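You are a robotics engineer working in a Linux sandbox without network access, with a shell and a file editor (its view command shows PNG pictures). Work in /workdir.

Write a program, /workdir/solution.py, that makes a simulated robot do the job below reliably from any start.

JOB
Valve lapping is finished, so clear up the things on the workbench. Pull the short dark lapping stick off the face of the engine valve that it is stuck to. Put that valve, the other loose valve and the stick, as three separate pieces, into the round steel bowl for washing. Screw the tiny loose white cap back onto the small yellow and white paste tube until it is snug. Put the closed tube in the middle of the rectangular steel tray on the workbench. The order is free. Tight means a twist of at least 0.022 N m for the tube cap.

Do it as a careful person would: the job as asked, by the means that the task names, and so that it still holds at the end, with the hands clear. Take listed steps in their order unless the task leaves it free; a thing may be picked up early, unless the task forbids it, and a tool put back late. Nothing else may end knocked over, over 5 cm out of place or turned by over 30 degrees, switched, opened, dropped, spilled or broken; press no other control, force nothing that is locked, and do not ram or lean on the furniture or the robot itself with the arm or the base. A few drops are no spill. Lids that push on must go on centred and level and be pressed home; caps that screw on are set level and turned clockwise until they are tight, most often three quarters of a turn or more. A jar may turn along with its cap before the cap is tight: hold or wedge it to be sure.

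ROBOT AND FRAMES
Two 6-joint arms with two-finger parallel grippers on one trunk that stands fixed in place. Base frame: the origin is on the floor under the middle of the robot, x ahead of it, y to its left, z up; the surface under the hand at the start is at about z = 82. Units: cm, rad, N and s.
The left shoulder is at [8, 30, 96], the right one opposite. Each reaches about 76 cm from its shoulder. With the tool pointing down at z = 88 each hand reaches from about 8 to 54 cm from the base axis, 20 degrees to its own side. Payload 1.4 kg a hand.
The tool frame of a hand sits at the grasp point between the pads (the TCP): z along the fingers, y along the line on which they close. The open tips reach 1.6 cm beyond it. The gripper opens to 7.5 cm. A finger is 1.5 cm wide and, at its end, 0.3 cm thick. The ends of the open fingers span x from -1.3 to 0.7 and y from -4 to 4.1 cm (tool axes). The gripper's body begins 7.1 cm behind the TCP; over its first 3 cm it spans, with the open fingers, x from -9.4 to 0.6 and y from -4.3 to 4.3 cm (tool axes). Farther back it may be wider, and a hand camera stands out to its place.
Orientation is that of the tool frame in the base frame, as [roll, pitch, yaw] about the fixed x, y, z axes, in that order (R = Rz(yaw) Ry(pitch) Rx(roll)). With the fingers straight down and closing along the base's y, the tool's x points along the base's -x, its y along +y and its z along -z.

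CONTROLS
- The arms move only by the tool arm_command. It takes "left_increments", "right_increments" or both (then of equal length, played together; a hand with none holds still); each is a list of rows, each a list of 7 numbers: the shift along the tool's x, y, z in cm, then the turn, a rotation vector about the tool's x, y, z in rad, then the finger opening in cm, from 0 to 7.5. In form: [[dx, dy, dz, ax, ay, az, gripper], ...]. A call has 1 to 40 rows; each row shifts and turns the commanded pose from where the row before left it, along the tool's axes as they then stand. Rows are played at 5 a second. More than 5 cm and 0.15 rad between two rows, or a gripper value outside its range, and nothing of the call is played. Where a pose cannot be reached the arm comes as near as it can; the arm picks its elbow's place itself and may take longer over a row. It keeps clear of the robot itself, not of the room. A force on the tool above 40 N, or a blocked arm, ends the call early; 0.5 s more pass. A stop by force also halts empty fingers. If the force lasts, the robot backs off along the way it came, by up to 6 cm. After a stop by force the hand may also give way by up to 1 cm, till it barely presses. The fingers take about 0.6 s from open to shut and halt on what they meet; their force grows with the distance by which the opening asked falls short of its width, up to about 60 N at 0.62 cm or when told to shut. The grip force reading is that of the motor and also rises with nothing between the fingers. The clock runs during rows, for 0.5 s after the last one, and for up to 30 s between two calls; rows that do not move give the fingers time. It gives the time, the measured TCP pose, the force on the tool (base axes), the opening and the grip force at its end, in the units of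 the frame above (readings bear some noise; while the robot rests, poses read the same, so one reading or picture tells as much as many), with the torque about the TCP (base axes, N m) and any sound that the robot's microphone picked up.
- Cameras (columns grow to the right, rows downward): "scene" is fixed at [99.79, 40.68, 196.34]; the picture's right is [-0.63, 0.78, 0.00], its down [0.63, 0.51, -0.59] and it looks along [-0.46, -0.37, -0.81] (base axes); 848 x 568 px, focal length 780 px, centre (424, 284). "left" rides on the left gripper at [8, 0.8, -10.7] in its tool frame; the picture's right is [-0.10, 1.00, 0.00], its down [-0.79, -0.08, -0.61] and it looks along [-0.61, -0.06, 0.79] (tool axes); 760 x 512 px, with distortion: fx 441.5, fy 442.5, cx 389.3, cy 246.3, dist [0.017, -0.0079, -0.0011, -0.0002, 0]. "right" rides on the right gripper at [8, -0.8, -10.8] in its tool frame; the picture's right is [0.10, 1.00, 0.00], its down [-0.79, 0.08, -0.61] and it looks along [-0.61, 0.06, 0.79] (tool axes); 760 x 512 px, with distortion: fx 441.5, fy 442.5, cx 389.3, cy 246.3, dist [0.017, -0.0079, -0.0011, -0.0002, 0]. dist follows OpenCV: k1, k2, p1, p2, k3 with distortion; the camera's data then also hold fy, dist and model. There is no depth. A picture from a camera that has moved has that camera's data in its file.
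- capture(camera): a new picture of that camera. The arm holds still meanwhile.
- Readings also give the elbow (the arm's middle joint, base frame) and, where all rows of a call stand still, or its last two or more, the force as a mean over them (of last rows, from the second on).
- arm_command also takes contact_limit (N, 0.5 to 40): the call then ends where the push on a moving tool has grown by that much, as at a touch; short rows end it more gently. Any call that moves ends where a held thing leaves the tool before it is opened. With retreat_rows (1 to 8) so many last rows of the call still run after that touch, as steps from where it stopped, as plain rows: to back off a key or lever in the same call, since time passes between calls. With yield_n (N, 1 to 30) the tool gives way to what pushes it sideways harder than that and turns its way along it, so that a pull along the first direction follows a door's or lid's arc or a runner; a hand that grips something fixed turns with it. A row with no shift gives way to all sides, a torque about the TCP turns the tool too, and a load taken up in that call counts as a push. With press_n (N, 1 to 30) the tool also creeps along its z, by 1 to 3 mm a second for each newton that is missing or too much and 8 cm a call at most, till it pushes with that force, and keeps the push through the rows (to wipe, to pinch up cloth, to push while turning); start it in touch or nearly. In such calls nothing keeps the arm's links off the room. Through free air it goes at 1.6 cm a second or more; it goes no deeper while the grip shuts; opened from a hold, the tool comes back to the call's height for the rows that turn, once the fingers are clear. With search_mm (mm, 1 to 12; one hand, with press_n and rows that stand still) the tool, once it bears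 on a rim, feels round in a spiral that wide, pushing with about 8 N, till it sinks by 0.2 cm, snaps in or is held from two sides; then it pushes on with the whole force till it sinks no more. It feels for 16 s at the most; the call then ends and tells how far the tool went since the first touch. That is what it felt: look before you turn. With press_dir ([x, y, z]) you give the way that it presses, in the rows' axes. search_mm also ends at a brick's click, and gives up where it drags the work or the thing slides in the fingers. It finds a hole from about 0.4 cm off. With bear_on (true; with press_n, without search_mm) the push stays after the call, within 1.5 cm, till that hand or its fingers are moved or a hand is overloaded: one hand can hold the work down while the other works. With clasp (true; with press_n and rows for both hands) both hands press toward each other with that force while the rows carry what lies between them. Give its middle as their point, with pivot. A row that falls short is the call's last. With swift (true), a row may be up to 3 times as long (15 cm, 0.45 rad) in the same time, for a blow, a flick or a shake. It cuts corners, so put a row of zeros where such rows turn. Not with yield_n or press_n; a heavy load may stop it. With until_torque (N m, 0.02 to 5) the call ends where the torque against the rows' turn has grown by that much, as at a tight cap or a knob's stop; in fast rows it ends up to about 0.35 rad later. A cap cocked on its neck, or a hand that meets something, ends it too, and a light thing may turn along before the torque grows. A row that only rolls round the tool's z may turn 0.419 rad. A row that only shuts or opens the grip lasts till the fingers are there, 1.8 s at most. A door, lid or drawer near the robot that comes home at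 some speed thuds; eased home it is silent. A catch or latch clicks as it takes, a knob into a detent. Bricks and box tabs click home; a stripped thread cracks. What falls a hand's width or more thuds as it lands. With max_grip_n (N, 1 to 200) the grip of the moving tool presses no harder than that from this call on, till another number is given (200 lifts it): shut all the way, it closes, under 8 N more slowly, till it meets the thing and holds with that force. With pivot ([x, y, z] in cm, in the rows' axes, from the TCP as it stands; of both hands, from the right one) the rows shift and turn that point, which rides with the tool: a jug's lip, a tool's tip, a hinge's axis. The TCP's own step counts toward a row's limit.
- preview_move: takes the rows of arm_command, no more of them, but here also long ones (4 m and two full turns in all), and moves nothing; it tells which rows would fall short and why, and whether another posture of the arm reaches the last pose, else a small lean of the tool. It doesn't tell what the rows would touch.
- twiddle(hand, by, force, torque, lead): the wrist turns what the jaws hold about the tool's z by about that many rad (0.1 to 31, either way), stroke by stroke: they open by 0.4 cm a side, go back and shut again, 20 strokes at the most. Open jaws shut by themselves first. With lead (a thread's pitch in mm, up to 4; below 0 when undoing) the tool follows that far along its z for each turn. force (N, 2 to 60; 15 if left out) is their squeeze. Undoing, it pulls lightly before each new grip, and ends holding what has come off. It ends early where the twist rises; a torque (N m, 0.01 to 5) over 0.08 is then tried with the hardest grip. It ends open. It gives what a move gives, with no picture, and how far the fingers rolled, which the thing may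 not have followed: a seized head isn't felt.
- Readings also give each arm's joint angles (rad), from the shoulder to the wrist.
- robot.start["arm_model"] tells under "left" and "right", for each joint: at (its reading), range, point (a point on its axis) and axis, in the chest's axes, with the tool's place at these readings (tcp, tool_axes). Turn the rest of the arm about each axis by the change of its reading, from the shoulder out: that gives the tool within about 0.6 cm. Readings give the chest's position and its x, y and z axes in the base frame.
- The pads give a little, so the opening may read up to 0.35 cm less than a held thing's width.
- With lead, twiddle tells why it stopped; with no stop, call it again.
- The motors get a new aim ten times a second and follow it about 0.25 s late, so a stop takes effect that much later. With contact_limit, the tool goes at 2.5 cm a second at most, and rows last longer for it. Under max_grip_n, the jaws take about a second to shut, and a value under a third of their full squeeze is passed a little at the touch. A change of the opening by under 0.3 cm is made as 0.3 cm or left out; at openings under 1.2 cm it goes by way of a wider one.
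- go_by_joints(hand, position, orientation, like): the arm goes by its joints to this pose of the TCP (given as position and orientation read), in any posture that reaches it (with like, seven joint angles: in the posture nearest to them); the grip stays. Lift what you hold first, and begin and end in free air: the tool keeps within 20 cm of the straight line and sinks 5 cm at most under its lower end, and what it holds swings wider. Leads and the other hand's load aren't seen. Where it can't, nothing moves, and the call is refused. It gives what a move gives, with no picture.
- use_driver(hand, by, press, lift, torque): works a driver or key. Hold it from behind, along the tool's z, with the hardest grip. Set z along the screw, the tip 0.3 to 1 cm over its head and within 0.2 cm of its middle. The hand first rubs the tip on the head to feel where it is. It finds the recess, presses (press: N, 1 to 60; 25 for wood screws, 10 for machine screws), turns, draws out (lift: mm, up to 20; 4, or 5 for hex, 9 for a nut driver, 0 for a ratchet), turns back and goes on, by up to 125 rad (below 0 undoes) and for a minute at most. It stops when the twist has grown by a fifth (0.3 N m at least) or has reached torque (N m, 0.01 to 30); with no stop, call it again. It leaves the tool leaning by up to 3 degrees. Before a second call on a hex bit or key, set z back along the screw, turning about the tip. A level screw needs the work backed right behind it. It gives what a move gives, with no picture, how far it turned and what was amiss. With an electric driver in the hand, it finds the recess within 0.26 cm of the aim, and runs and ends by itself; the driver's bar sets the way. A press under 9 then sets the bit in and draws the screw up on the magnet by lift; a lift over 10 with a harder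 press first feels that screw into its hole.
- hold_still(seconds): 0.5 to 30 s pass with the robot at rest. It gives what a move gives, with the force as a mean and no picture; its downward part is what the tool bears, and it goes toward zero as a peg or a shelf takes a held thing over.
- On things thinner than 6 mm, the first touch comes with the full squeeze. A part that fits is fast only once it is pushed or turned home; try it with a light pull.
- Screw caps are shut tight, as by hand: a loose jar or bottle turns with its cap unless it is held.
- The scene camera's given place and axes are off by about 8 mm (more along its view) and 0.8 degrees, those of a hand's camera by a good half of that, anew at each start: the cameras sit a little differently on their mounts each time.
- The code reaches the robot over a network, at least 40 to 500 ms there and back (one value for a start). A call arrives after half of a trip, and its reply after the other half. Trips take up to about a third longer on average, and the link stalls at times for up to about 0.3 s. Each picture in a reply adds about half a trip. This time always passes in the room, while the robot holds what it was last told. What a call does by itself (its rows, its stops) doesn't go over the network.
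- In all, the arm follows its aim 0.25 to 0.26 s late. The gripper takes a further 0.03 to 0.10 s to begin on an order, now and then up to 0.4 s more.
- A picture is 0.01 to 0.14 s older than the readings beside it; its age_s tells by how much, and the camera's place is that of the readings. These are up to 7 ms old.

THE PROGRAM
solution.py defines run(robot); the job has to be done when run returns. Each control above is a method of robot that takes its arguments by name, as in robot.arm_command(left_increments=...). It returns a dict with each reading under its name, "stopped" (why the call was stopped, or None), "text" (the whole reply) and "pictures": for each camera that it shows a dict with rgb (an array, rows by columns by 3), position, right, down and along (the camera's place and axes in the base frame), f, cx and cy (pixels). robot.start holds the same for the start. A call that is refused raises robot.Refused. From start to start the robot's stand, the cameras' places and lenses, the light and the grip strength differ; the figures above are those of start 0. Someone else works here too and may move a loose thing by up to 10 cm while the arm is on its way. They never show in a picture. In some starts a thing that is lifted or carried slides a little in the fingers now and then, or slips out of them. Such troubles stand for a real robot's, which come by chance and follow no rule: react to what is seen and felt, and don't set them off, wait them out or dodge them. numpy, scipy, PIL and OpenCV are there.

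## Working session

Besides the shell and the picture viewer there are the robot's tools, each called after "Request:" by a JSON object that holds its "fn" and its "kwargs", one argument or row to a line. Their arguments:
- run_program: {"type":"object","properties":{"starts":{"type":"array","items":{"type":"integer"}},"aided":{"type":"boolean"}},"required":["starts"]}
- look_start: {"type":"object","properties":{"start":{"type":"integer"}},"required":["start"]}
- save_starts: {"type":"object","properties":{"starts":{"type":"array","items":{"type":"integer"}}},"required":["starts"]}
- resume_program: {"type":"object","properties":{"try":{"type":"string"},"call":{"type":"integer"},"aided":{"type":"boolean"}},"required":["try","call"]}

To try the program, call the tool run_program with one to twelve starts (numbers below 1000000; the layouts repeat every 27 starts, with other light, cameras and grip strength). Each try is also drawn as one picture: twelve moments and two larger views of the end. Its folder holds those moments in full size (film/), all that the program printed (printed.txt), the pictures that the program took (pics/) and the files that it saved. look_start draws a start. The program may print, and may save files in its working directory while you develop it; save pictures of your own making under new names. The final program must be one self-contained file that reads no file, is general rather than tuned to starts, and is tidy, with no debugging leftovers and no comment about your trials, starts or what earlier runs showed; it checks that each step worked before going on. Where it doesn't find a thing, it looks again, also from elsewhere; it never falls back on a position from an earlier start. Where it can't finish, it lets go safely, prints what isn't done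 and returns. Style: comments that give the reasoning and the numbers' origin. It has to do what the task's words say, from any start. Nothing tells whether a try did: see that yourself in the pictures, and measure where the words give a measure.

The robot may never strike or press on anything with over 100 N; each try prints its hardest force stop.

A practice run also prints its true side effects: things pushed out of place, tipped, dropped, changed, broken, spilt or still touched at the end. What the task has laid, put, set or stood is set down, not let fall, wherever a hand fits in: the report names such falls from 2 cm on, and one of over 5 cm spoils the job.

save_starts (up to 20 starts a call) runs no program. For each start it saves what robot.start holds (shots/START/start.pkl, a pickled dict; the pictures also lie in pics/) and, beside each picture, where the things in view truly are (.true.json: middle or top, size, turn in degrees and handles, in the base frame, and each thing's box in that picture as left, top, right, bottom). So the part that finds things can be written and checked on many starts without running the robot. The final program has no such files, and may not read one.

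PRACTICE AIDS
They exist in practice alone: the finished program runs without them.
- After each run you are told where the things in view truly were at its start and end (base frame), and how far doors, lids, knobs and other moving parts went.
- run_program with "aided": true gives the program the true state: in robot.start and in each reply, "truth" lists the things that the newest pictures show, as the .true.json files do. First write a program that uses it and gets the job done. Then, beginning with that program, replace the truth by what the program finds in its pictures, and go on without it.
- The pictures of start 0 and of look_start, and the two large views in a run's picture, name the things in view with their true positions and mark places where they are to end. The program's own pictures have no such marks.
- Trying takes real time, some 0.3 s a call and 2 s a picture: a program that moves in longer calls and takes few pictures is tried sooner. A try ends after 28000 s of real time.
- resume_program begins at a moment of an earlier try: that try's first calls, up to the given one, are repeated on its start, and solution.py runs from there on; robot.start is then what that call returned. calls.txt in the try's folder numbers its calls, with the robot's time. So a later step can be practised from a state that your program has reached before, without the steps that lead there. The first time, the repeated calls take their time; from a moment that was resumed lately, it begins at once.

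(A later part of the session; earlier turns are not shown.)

```bash
cd /workdir; sed -n 1,320p src/d_job.py
```

```text
from c_motion import *  # BUILD: drop


# ---------------------------------------------------------------- the job

# How each thing is taken: where along its axis, the opening to come down with, the squeeze
# in N and the width that the shut fingers then read.
GRIPS = {LOOSE_VALVE: (2.4, 2.4, 40, 0.4), FREED_VALVE: (2.4, 2.4, 200, 0.4), STICK: (-3.1, 2.6, 40, 0.7),
         PAIR: (-3.1, 2.6, 40, 0.7), TUBE: (-1.8, 4.6, 20, 2.7), CAP: (0.42, 3.2, 10, 1.41)}
FOR_BOWL = (LOOSE_VALVE, FREED_VALVE, STICK, PAIR)
SEEN = 0.55  # a thing that is there fits by 0.6 to 0.95, other things by less
SEEN_IN = 0.37  # in a vessel its edges score 0.44 to 0.65, and bare steel 0.33 at most

# Joint readings that turn each joint both ways and show both cameras the middle of the bench.
SURVEY = np.array([[0.3, 0.0, 1.8, 1.25, 1.6, 0.3], [0.35, 0.75, 0.9, 1.2, 1.7, -1.2],
                   [0.75, 0.3, 1.5, 1.05, 1.55, -1.1], [0.8, 0.4, 1.3, 1.35, 1.6, 0.65],
                   [0.75, 0.5, 1.3, 1.2, 1.55, 1.7], [0.45, 0.25, 1.95, 0.4, 0.9, 0.5]])
SWEEP = [(x, y) for x in (34, 46, 58) for y in (-26, -9, 9, 26)]


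class Missing(Setback):
    """A thing has been looked for all over the bench in vain."""


def middle_of(shape, T):
    return apply(T, shape.middle)


def rolled(T, up):
    """The pose of a round thing, turned about its axis so that its z is nearest to `up`."""
    y = unit(np.cross(up, T[:3, 0]))
    return pose(T[:3, 3], np.c_[T[:3, 0], y, np.cross(T[:3, 0], y)])


def about_x(angle, shift=0.0):
    return step([shift, 0, 0, angle, 0, 0])


def at_rest(shape, T):
    """The pose that a thing comes to on the bench when it is let go at T."""
    return lying(shape, *place_of(shape, T))


def in_hand(tool):
    """The freedom of a held thing: it can slide and swivel between the pads, and little else."""
    return tool, np.array([0.3, 0.1, 0.3, 0.04, 0.1, 0.03])


class Job:
    def __init__(self, robot):
        self.link = Link(robot)
        self.left, self.right = self.arms = [Arm(self.link, side) for side in ("left", "right")]
        self.known = {}  # where each thing on the bench was last seen
        self.stowed = {BOWL: [], TRAY: []}  # what has been seen to lie in each vessel
        self.unchecked = set()  # what has left the fingers over its vessel and not been seen since
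        self.apart = False  # whether the stick is off its valve
        self.capped = False  # whether the cap sits on the tube, tight or not

    def other(self, arm):
        return self.right if arm is self.left else self.left

    def besides(self, *shapes):
        return {shape: T for shape, T in self.known.items() if shape not in shapes}

    # ------------------------------------------------------------ looking

    def survey(self):
        """Calibrate both arms on the wood's grain, and get a first idea of where things are."""
        views = []
        for arm in self.arms[::-1]:
            for q in SURVEY:
                arm.swing(q, {})
                views.append(arm.view())
            arm.swing(arm.PARKED, {})
            if calibrate_mount(arm, [view for view in views if view.arm is arm]) < 0.7:
                raise Setback(f"the {arm.side} camera does not show its fingers clearly")
        for view in views:
            view.locate()
        if calibrate_arms(self.arms, views) < 200:
            raise Setback("too few marks on the bench top agree")
        for shape in (BOWL, TRAY, TUBE, PAIR, LOOSE_VALVE, CAP):
            self.notice(shape, views, 0.45)

    def notice(self, shape, views, needed=SEEN):
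        """Search the views for a thing, and remember where it is."""
        T, fit = search(shape, views, self.besides(shape), self.known.get(shape))
        if fit > needed:
            self.known[shape] = T
        return fit > needed

    def look_at(self, point, far, side=0.0):
        """A steep view from about `far` with the point in its upper half, which the fingers leave
        free. `side` is the turn of the hand that is preferred."""
        sight = unit(np.array([-0.39, 0, 0.92]))
        aim = np.array([8, 0, -10.7]) + far * sight
        for arm in sorted(self.arms, key=lambda arm: 25 * (arm.load is not None) - arm.mirror * point[1]):
            ahead = np.arctan2(*(point - arm.points[0])[1::-1])
            options = []
            for turn, tilt in itertools.product(np.arange(-1.95, 2, 0.65), np.arange(-0.2, 0.75, 0.1)):
                R = downward(ahead, tilt) @ rot([0, 0, turn])
                options.append((0.25 * abs(turn - side) + np.arccos(-R[2] @ sight), pose(point - R @ aim, R)))
            tool = self.choose(arm, options, arm.hull(), self.known, 2.5, 1.5)
            if tool is not None:
                self.go(arm, tool)
                return [arm.view()]
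        return []

    def find(self, shape):
        """Look where a thing was last seen, then all over the bench, nearest places first."""
        near = 30 if isinstance(shape, Vessel) else 23

        def look_closely():
            return self.notice(shape, self.look_at(middle_of(shape, self.known[shape]), near))

        if shape in self.known and look_closely():
            return
        last = middle_of(shape, self.known.pop(shape))[:2] if shape in self.known else np.array([40, 0])
        for spot in [last] + sorted(SWEEP, key=lambda spot: np.linalg.norm(spot - last)):
            if self.notice(shape, self.look_at(np.r_[spot, BENCH], 32), 0.45) and look_closely():
                return
            self.known.pop(shape, None)
        raise Missing(f"the {shape.name} is nowhere to be seen")

    def seen_in(self, vessel, shape):
        """The pose of a thing in a vessel, if it is seen there beside those put in before."""
        for side in (-2, 2, 0):  # a hand turned aside brings its camera farthest over the near wall
            views = self.look_at(self.known[vessel][:3, 3], 28, side)
            if not self.notice(vessel, views):
                self.find(vessel)
                continue
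            look_into(vessel, self.known[vessel], views[0])
            # The two valves pass for each other; the stick goes first since it is the plainest.
            pieces = sorted(self.stowed[vessel] + [shape], key=lambda piece: piece is not STICK)
            found = {piece: on_floor(piece, vessel, self.known[vessel], views[0]) for piece in pieces}
            if all(fit > SEEN_IN for _, fit in found.values()):
                return found[shape][0]
        return None

    def measure(self, things):
        """Fit things (shape, pose, freedom, holder) to both hand cameras' views, and bring the right
        arm's calibration into line with the left one's. Returns the poses and how well they fit."""
        views = [arm.view() for arm in self.arms]
        poses, fits, shift = fit_outlines([thing[:2] for thing in things], [thing[2] for thing in things], views,
                                          [self.arms.index(thing[3]) for thing in things])
        if min(fits) > 0.45:
            self.right.shift_calibration(shift)
        return poses, fits

    def measure_loads(self):
        """See how the things sit in the fingers now; they may have slid."""
        arms = [arm for arm in self.arms if arm.load is not None]
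        for arm in arms:
            arm.check_hold()
        poses, fits = self.measure([(arm.load, arm.tool @ arm.grip, in_hand(arm.tool), arm) for arm in arms])
        for arm, fit in zip(arms, fits):
            if fit <= 0.45:
                raise Setback(f"the {arm.load.name} is not seen clearly in the {arm.side} hand")
        for arm, T in zip(arms, poses):
            arm.grip = inv(arm.tool) @ T

    # ------------------------------------------------------------ planning

    def choose(self, arm, options, hull, things, wanted=0.8, least=0.15, also=lambda tool: True):
        """The cheapest of (cost, tool pose) that is in reach and clear; a narrow gap costs extra."""
        if not options:
            return None
        costs, tools = zip(*options)
        free = room(np.array([apply(tool, hull) for tool in tools]), things)
        for k in np.argsort(costs + np.maximum(wanted - free, 0)):
            if free[k] > least and arm.reach(tools[k]) is not None and also(tools[k]):
                return tools[k]
        return None

    def grasp_for(self, arm, shape, T, any_way=False):
        """The tool pose for taking a lying thing as the next step needs it, or just anyhow."""
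        spot, opening = apply(T, [GRIPS[shape][0], 0, 0]), GRIPS[shape][1]
        hull = hand_hull(opening)
        if shape is CAP:
            ahead = np.arctan2(*(spot - arm.points[0])[1::-1])
            yaws = [(0.1 * abs(yaw), ahead + yaw) for yaw in np.arange(-1.8, 1.81, 0.3)]
        else:  # for the other hand, the nozzle has to point to the camera's side and the stem away from it
            needed = {} if any_way else {TUBE: [np.pi], PAIR: [0]}
            yaws = [(0, heading_of(T) + turn) for turn in needed.get(shape, [0, np.pi])]
        # The bowl is so far out that the hand gets there tilted: take its pieces tilted, too.
        best = 0.35 if shape in FOR_BOWL and not any_way else 0
        slants = [(0, 0)] if shape in (CAP, TUBE) and not any_way else list(
            itertools.product((-0.2, 0, 0.18, 0.35, 0.5), (0, -0.15, 0.15)))
        options = []
        for (cost, yaw), (tilt, lean) in itertools.product(yaws, slants):
            R = downward(yaw, tilt, lean)
            lowest = (hand_hull(GRIPS[shape][3] if lean == 0 else opening) @ R[2]).min()
            depth = (BENCH + 0.18 - lowest - spot[2]) / -R[2, 2]  # the fingertips just clear the top
            if depth < 1.42:
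                options.append((cost + abs(tilt - best) + 3 * abs(lean), pose(spot - depth * R[:, 2], R)))
        return self.choose(arm, options, hull, self.besides(shape), also=lambda tool: arm.before(tool) is not None)

    def put_for(self, arm, spots, floor, yaws, also=lambda T: True):
        """The tool pose for setting the load down with its middle over one of (cost, x, y)."""
        shape, hull = arm.load, arm.hull(arm.width + 1.2)
        resting = middle_of(shape, shape.rest)[2]
        options = []
        for (turn_cost, yaw), tilt, lean in itertools.product(yaws, np.arange(-0.2, 0.7, 0.1), np.arange(-0.45, 0.5, 0.15)):
            R = downward(yaw, tilt, lean)
            middle, z = R @ middle_of(shape, arm.grip), floor + 0.15 - (hull @ R[2]).min()
            fall = z + middle[2] - floor - resting
            if fall < (0.3 if shape is CAP else 1.5):
                options += [(cost + turn_cost + fall + 0.5 * abs(lean), pose([x - middle[0], y - middle[1], z], R))
                            for cost, x, y in spots]
        options = sorted(options, key=lambda option: option[0])[:3000]
        return self.choose(arm, options, hull, self.known, also=lambda tool: also(tool @ arm.grip))

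    def free_spots(self, x, y, radius):
        """Places on the bench round (x, y), by their distance, with nothing within a radius."""
        grid = bench_grid((35, 47), (y - 12, y + 13), 3, BENCH + 0.5).reshape(-1, 3)
        free = np.min([other.beyond_rim(apply(inv(T), grid)) for other, T in self.known.items()] + [99 + 0 * grid[:, 0]], axis=0)
        cost = 0.04 * np.hypot(grid[:, 0] - x, grid[:, 1] - y) + 0.5 * np.maximum(radius - free, 0)
        return [(cost[k], *grid[k, :2]) for k in np.argsort(cost)[:6]]

    def vessel_pose(self, arm, vessel, aside):
        """The tool pose for setting the load down in a vessel, `aside` from its middle."""
        centre = self.known[vessel][:3, 3]
        out = unit((centre - arm.points[0]) * [1, 1, 0])
        ahead = np.arctan2(out[1], out[0])
        # Pieces in the bowl lie side by side, so they keep to one direction.
        yaws = np.arange(-0.2, 0.21, 0.1) if vessel is BOWL else np.arange(-1.8, 1.81, 0.3)
        spots = [(0.5 * abs(shift) + abs(aside - across), *(centre + shift * out + across * np.cross(UP, out))[:2])
                 for shift in (0, -0.6, 0.6, -1.2) for across in {aside, 0.7 * aside}]
        floor = BENCH + vessel.floor + 0.2  # this far out, the hand's height is known to about that
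        tool = self.put_for(arm, spots, floor, [(0.05 * abs(yaw), ahead + yaw) for yaw in yaws])
        if tool is None:
            raise Setback(f"the {arm.side} hand cannot reach into the {vessel.name}")
        return tool

    # ------------------------------------------------------------ handling

    def park(self, arm):
        """Out of the other arm's way; a load waits low over the bench, where a slip does no harm."""
        if arm.load is None:
            if np.abs(arm.q - arm.PARKED).max() > 0.15:
                arm.swing(arm.PARKED, self.known)
        elif arm.mirror * arm.tool[1, 3] < 17:
            yaws = [(0.1 * abs(yaw), yaw) for yaw in np.arange(-1.2, 1.3, 0.4)]
            tool = self.put_for(arm, self.free_spots(38, arm.mirror * 30, 6), BENCH, yaws)
            if tool is None:
                raise Setback(f"the {arm.side} hand finds no place to wait")
            arm.travel(raised(tool, 2), self.known)

    def go(self, arm, tool):
        self.park(self.other(arm))
        arm.travel(tool, self.known)

    def shut_on(self, arm, shape, T):
        _, opening, force, width = GRIPS[shape]
        arm.fingers(0, max_grip_n=force)
        if not abs(arm.width - width) < 0.2 + 0.15 * width:
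            arm.fingers(opening)
            raise Setback(f"the {arm.side} hand missed the {shape.name}")
        grip = inv(arm.tool) @ T
        grip[1, 3] = 0  # the pads draw it to their middle
        arm.load, arm.load_width = shape, arm.width
        arm.grip = rolled(grip, [1, 0, 0] if shape is CAP else [0, 0, -1])
        self.known.pop(shape, None)

    def take(self, arm, shape, any_way=False):
        """Pick a thing up. It is looked at from just above and again between the fingers,
        since it may have been moved while the hand was on its way."""
        if arm.load is shape:
            return
        if self.other(arm).load is shape:
            self.lay_ready(self.other(arm), arm)
        self.free_hand(arm)
        sure = shape in self.known
        for _ in range(6):
            if not sure:
                self.find(shape)
            grasp = self.grasp_for(arm, shape, self.known[shape], any_way)
            if grasp is None:
                if any_way:
                    break
                self.bring_within_reach(arm, shape)
                continue
            arm.opening = GRIPS[shape][1]
            self.go(arm, arm.before(grasp))
            was = self.known[shape]
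            sure = self.notice(shape, [arm.view()])
            if not sure or distance(was, self.known[shape]) > 1.2:
                continue
            grasp = self.known[shape] @ inv(was) @ grasp
            arm.settle(raised(grasp, 2.4), 0.25)
            arm.line(grasp, 0.5)
            T, fit = confirm(shape, self.known[shape], [arm.view()])
            if fit < 0.4:
                arm.line(raised(arm.tool, 4))
                sure = False
                continue
            self.shut_on(arm, shape, T)
            arm.line(raised(arm.tool, 2.5), 0.8)
            arm.check_hold()
            return
        raise Setback(f"the {arm.side} hand gets no hold of the {shape.name}")

    def set_down(self, arm, tool, height):
        """From above, lower the load to a tool pose, let go and come back up."""
        arm.settle(raised(tool, 1.0), 0.3)
        arm.line(tool, 0.4)
        arm.check_hold()
        arm.fingers(arm.width + 1.2)
        self.note_release(arm)
        arm.follow([raised(tool, 0.7), raised(tool, 1.5)])
        arm.line(raised(tool, height))

    def note_release(self, arm):
        """Note where the load will have come to lie, now that it has left the fingers."""
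        shape, T = arm.load, arm.tool @ arm.grip
        vessel = TRAY if shape is TUBE else BOWL
        if vessel in self.known and vessel.beyond_rim(apply(inv(self.known[vessel]), middle_of(shape, T))) < 1:
            self.unchecked.add(shape)
        else:
            self.known[shape] = at_rest(shape, T)
        arm.load = None
```

```bash
cd /workdir; sed -n 320,640p src/d_job.py
```

```text
        arm.load = None

    def lay_on_bench(self, arm, y, also=lambda T: True):
        shape = arm.load
        yaws = [(0.05 * abs(yaw), yaw) for yaw in np.arange(-3, 3.1, 0.3)]
        tool = self.put_for(arm, self.free_spots(39, y, 6.5), BENCH, yaws, lambda T: also(at_rest(shape, T)))
        if tool is None:
            raise Setback(f"there is no place for the {shape.name} on the bench")
        self.go(arm, raised(tool, 3))
        self.set_down(arm, tool, 4.5)

    def free_hand(self, arm):
        if arm.load is not None:
            self.lay_on_bench(arm, 10 * arm.mirror)

    def lay_ready(self, carrier, taker):
        """Lay the carrier's load where the taker gets the hold on it that it needs."""
        shape = carrier.load
        self.lay_on_bench(carrier, 3 * taker.mirror, lambda T: self.grasp_for(taker, shape, T) is not None)

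    def bring_within_reach(self, taker, shape):
        for carrier in (taker, self.other(taker)):
            if self.grasp_for(carrier, shape, self.known[shape], True) is not None:
                self.take(carrier, shape, True)
                self.lay_ready(carrier, taker)
                return
        self.find(shape)

    def put_into(self, arm, vessel, aside):
        """Set the load down in a vessel, after a look from above at where that now is."""
        height, sure = vessel.height + 2.5, vessel in self.known
        for _ in range(4):
            if not sure:
                self.find(vessel)
            was, tool = self.known[vessel], self.vessel_pose(arm, vessel, aside)
            self.go(arm, raised(tool, height))
            arm.check_hold()
            sure = self.notice(vessel, [arm.view()])
            shift = (self.known[vessel] - was)[:3, 3]
            if sure and np.linalg.norm(shift) < 1.2:
                self.set_down(arm, pose(shift) @ tool, height)
                return
        raise Setback(f"the {vessel.name} is not where it was seen")

    def stow(self, arm, shape, vessel, aside=0.0):
        """Put a thing into a vessel and see that it lies there."""
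        if shape not in self.unchecked:
            self.take(arm, shape, any_way=shape is TUBE)
            self.put_into(arm, vessel, aside)
        T = self.seen_in(vessel, shape)
        self.unchecked.discard(shape)
        if T is None:
            raise Setback(f"the {shape.name} is not seen in the {vessel.name}")
        off = np.linalg.norm((middle_of(shape, T) - self.known[vessel][:3, 3])[:2])
        if vessel is TRAY and off > 1.5:
            self.known[shape] = at_rest(shape, T)
            raise Setback(f"the {shape.name} lies {off:.1f} cm from the middle of the {vessel.name}")
        self.stowed[vessel].append(shape)

    # ------------------------------------------------------------ the stick and its valve

    # The hands lean 50 degrees each to its own side, so that their bodies pass each other.
    # The right one takes the stem deep between its pads: the cup may let go at its first touch.
    LEAN = np.radians(50)
    STEM_GRIP = about_x(2 * LEAN) @ pose([2.4, 0, 0.2], downward(0))

    def separate(self):
        """Pull the stick off its valve, unless a fall has parted them."""
        if not self.apart:
            try:
                self.take(self.left, PAIR)
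            except Missing:
                self.find(STICK)
                self.find(FREED_VALVE)
            else:
                self.present_valve()
                self.pull_off()
            self.apart = True
        if self.right.load is FREED_VALVE:  # only the left hand reaches the bowl
            self.lay_ready(self.right, self.left)

    def stem_grip(self, back=0.0):
        return self.left.tool @ self.left.grip @ self.STEM_GRIP @ pose([0, 0, -back])

    def present_valve(self):
        """Hold the stick level, low over the bench, and bring the right hand up to the valve."""
        left, right = self.left, self.right
        options = []
        for x, y, z, yaw in itertools.product((36, 39, 42), (-8, -4, 0, 4, 8), (4.5, 6, 8), (-0.25, 0, 0.25)):
            T = pose([x, y, BENCH + z], rot(yaw * UP))
            options.append((0.03 * np.hypot(x - 39, y) + 0.15 * z + abs(yaw), T @ about_x(-self.LEAN) @ inv(left.grip)))

        def right_fits(tool):
            second = tool @ left.grip @ self.STEM_GRIP
            return right.reach(second) is not None and room(apply(second, hand_hull(3.0)), self.known) > 1.2

        tool = self.choose(left, options, left.hull(), self.known, 2, 1.2, right_fits)
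        if tool is None:
            raise Setback("there is no room for both hands")
        self.go(left, tool)
        left.settle(tool, 0.3)
        left.check_hold()
        right.opening = 3.0
        right.travel(self.stem_grip(6), self.known)

    def pull_off(self):
        """Take the stem with the right hand and draw it straight away from the stick."""
        left, right = self.left, self.right
        try:
            for back in (2.5, 0):
                right.settle(self.stem_grip(back), 0.25)
                self.measure_loads()
            right.settle(self.stem_grip(), (0.3, 0.05, 0.3))
            self.shut_on(right, FREED_VALVE, left.tool @ left.grip)
            self.draw_apart()
            left.load = STICK
            self.measure_loads()  # had either only slid in the fingers, it would not be seen where it was taken
        except Setback:
            if "pop" not in self.link.sounds:  # then they are still one thing, for one hand to keep
                keeper = left if left.holds() else right
                self.other(keeper).let_go(3.0)
                keeper.load = PAIR if keeper.holds() else None
            raise
        finally:
            right.back_off(4)

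    def draw_apart(self):
        left, right = self.left, self.right
        along, first = (left.tool @ left.grip)[:3, 0], right.tool
        start = (right.tool - left.tool)[:3, 3] @ along
        for reach in (3.5, 6.5, 9.5):  # the two arms in series pull with about 2.5 N for each cm
            right.follow([pose(way * along) @ first for way in np.arange(reach - 3, reach + 0.1, 0.5)])
            if (right.tool - left.tool)[:3, 3] @ along - start > 2.5:
                return
        right.line(first)
        raise Setback("the stick does not come off")

    # ------------------------------------------------------------ the tube and its cap

    # The tube is held nozzle up, leaning 20 degrees toward the left arm.
    TUBE_HOLD = pose([34, 3, 95.5], rot([0, 0, np.radians(30)]) @ rot([np.radians(-20), 0, 0])
                     @ np.array([[0, -1, 0], [0, 0, -1], [1, 0, 0.0]]))
    # Turns of the left hand about the nozzle: a stroke's start and end, which keep it clear
    # of the right hand, and where both cameras see cap and nozzle.
    FIRST, LOOK, LAST = np.radians([-125, -175, -260])
    CAP_GRIP = pose([0, 0, 1.78], np.array([[0, 0, 1], [0, 1, 0], [-1, 0, 0.0]]))

    def over_nozzle(self, turn, height):
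        """The left tool's pose with the cap's mouth at a height over the nozzle's tip."""
        grip = self.left.grip if self.left.load is CAP else self.CAP_GRIP
        return self.right.tool @ self.right.grip @ about_x(turn, height) @ inv(grip)

    def move_cap(self, start, end):
        """Move the left hand along and about the nozzle, between two (turn, height)."""
        count = int(max(abs(end[0] - start[0]) / 0.12, abs(end[1] - start[1]) / 0.4)) + 2
        self.left.follow([self.over_nozzle(*way) for way in np.linspace(start, end, count)])

    def close_tube(self):
        left, right = self.left, self.right
        if not self.capped:
            try:
                self.take(left, CAP)
            except Missing:
                self.capped = True  # it may have been left on the nozzle, which is looked at next
        self.take(right, TUBE)
        self.go(right, self.TUBE_HOLD @ inv(right.grip))
        right.settle(self.TUBE_HOLD @ inv(right.grip), 0.4)
        right.check_hold()
        if self.capped:
            left.opening = 2.8
        left.travel(self.over_nozzle(self.LOOK, 4), self.known)
        try:
            if not self.capped:
                self.start_cap()
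            self.tighten_cap()
        finally:
            if self.capped:
                left.let_go(2.8)
            left.back_off(4)

    def start_cap(self):
        """Set the cap level on the nozzle and turn it until the thread holds it."""
        left, right = self.left, self.right
        for height in (1.3, 0.6):
            left.settle(self.over_nozzle(self.LOOK, height), 0.2)
            self.measure_loads()
        self.move_cap((self.LOOK, 0.6), (self.FIRST, 0.6))
        left.settle(self.over_nozzle(self.FIRST, 0.3), (0.1, 0.1, 0.25))
        # The cap seats 0.2 cm down; a command 0.9 cm past that presses it with about 3 N.
        self.move_cap((self.FIRST, 0.3), (self.FIRST, -1.1))
        self.move_cap((self.FIRST, -0.9), (self.LAST, -0.9))
        self.move_cap((self.LAST, -0.9), (self.LAST, 0.9))
        left.check_hold()
        if (inv(right.tool @ right.grip) @ left.tool @ left.grip)[0, 3] > 0.3:
            raise Setback("the cap has not caught the thread")
        self.capped = True
        left.line(self.over_nozzle(self.LAST, -0.27))
        left.let_go(2.8)
        self.move_cap((self.LAST, -0.27), (self.LAST, 1.2))
        self.move_cap((self.LAST, 1.2), (self.LOOK, 1.2))

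    def cap_depth(self):
        """How far the cap's mouth is below the nozzle's tip."""
        right = self.right
        right.check_hold()
        tube = right.tool @ right.grip
        on_nozzle = tube, np.array([0.2, 0.15, 0.15, 0.001, 0.03, 0.03])
        (tube, cap), fits = self.measure([(TUBE, tube, in_hand(right.tool), right),
                                          (CAP, tube @ about_x(0, -0.38), on_nozzle, right)])
        if min(fits) <= 0.45:
            self.capped = False
            raise Setback("the cap is not seen clearly on the tube")
        right.grip = inv(right.tool) @ tube
        return -(inv(tube) @ cap)[0, 3]

    def turn_cap(self, depth):
        """Give the cap one clockwise stroke. Returns how far the fingers turned on it."""
        left, right = self.left, self.right
        self.move_cap((self.LOOK, 1.2), (self.FIRST, 1.2))
        left.settle(self.over_nozzle(self.FIRST, -depth), (0.15, 0.12, 0.2))
        self.shut_on(left, CAP, right.tool @ right.grip @ about_x(self.FIRST, -depth))
        left.grip, first = self.CAP_GRIP, left.tool
        try:
            self.move_cap((self.FIRST, -depth - 0.1), (self.LAST, -depth - 0.3))
        except Setback:
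            if left.holds():  # otherwise the pads have just slid off the cap, which its thread holds
                raise
        turned = np.linalg.norm(turn_of(left.tool @ inv(first)))
        left.let_go(2.8)
        self.move_cap((self.FIRST - turned, -depth), (self.LAST, 1.2))
        self.move_cap((self.LAST, 1.2), (self.LOOK, 1.2))
        return turned

    def tighten_cap(self):
        """Turn the cap in strokes until it is down and the pads slip on it.

        Squeezing with 10 N they slip at about 0.1 N m: well over the 0.022 N m asked for,
        and too little to strip the thread. A free cap sinks 0.13 cm in 3.8 rad and seats
        about 0.55 cm deep; the depth is measured to some 0.02 cm."""
        self.left.settle(self.over_nozzle(self.LOOK, 1.2), 0.3)
        turned, depth, earlier = 0.0, self.cap_depth(), []
        for _ in range(10):
            earlier.append((turned, depth))
            turned += self.turn_cap(depth)
            depth = self.cap_depth()
            if depth > 0.42 and any(turned - then > 3.8 and depth - was < 0.05 for then, was in earlier):
                return
        raise Setback("the cap does not get tight")

    # ------------------------------------------------------------ setbacks

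    def recover(self, afresh):
        """Note what has left the fingers and lift the hands clear; `afresh` also empties them."""
        if "pop" in self.link.sounds:  # the suction cup has let go
            self.apart = True
            self.known.pop(PAIR, None)
        for arm in self.arms:
            if arm.load is PAIR and self.apart:
                arm.load = STICK
            if arm.load is not None and not arm.holds():
                self.note_release(arm)
        for arm in self.arms:
            points = apply(arm.tool, arm.hull())
            in_vessel = any(vessel.beyond_rim(apply(inv(T), arm.tool[:3, 3])) < 0
                            for vessel, T in self.known.items() if vessel in self.stowed)
            lift = BENCH + (7.5 if in_vessel else 2.5) - points[:, 2].min()
            if lift > 0.5:
                arm.line(raised(arm.tool, lift))
        if afresh:
            for arm in self.arms:
                self.free_hand(arm)

    def attempt(self, step, *arguments):
        """Try a step until it works. Every other new try starts from the things on the bench."""
        for count in range(5):
            try:
                if count:
                    self.recover(afresh=count % 2 == 0)
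                step(*arguments)
                return True
            except Setback as setback:
                print(f"Setback: {setback}.")
        return False

    def finish(self):
        self.recover(afresh=True)
        for arm in self.arms:
            self.park(arm)


def run(robot):
    job = Job(robot)
    left, right = job.arms
    if not job.attempt(job.survey):
        print("Not done: anything; the cameras could not be calibrated.")
        return
    done = {"the loose valve into the bowl": job.attempt(job.stow, left, LOOSE_VALVE, BOWL, 2.2)}
    apart = done["the stick off its valve"] = job.attempt(job.separate)
    done["the stick into the bowl"] = apart and job.attempt(job.stow, left, STICK, BOWL, 0.0)
    done["the freed valve into the bowl"] = apart and job.attempt(job.stow, left, FREED_VALVE, BOWL, -2.2)
    closed = done["the cap tight on the tube"] = job.attempt(job.close_tube)
    done["the closed tube into the tray"] = closed and job.attempt(job.stow, right, TUBE, TRAY)
    done["the hands clear"] = job.attempt(job.finish)
    left_over = [step for step, worked in done.items() if not worked]
    print("Not done: " + "; ".join(left_over) + "." if left_over else "The job is done.")
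```

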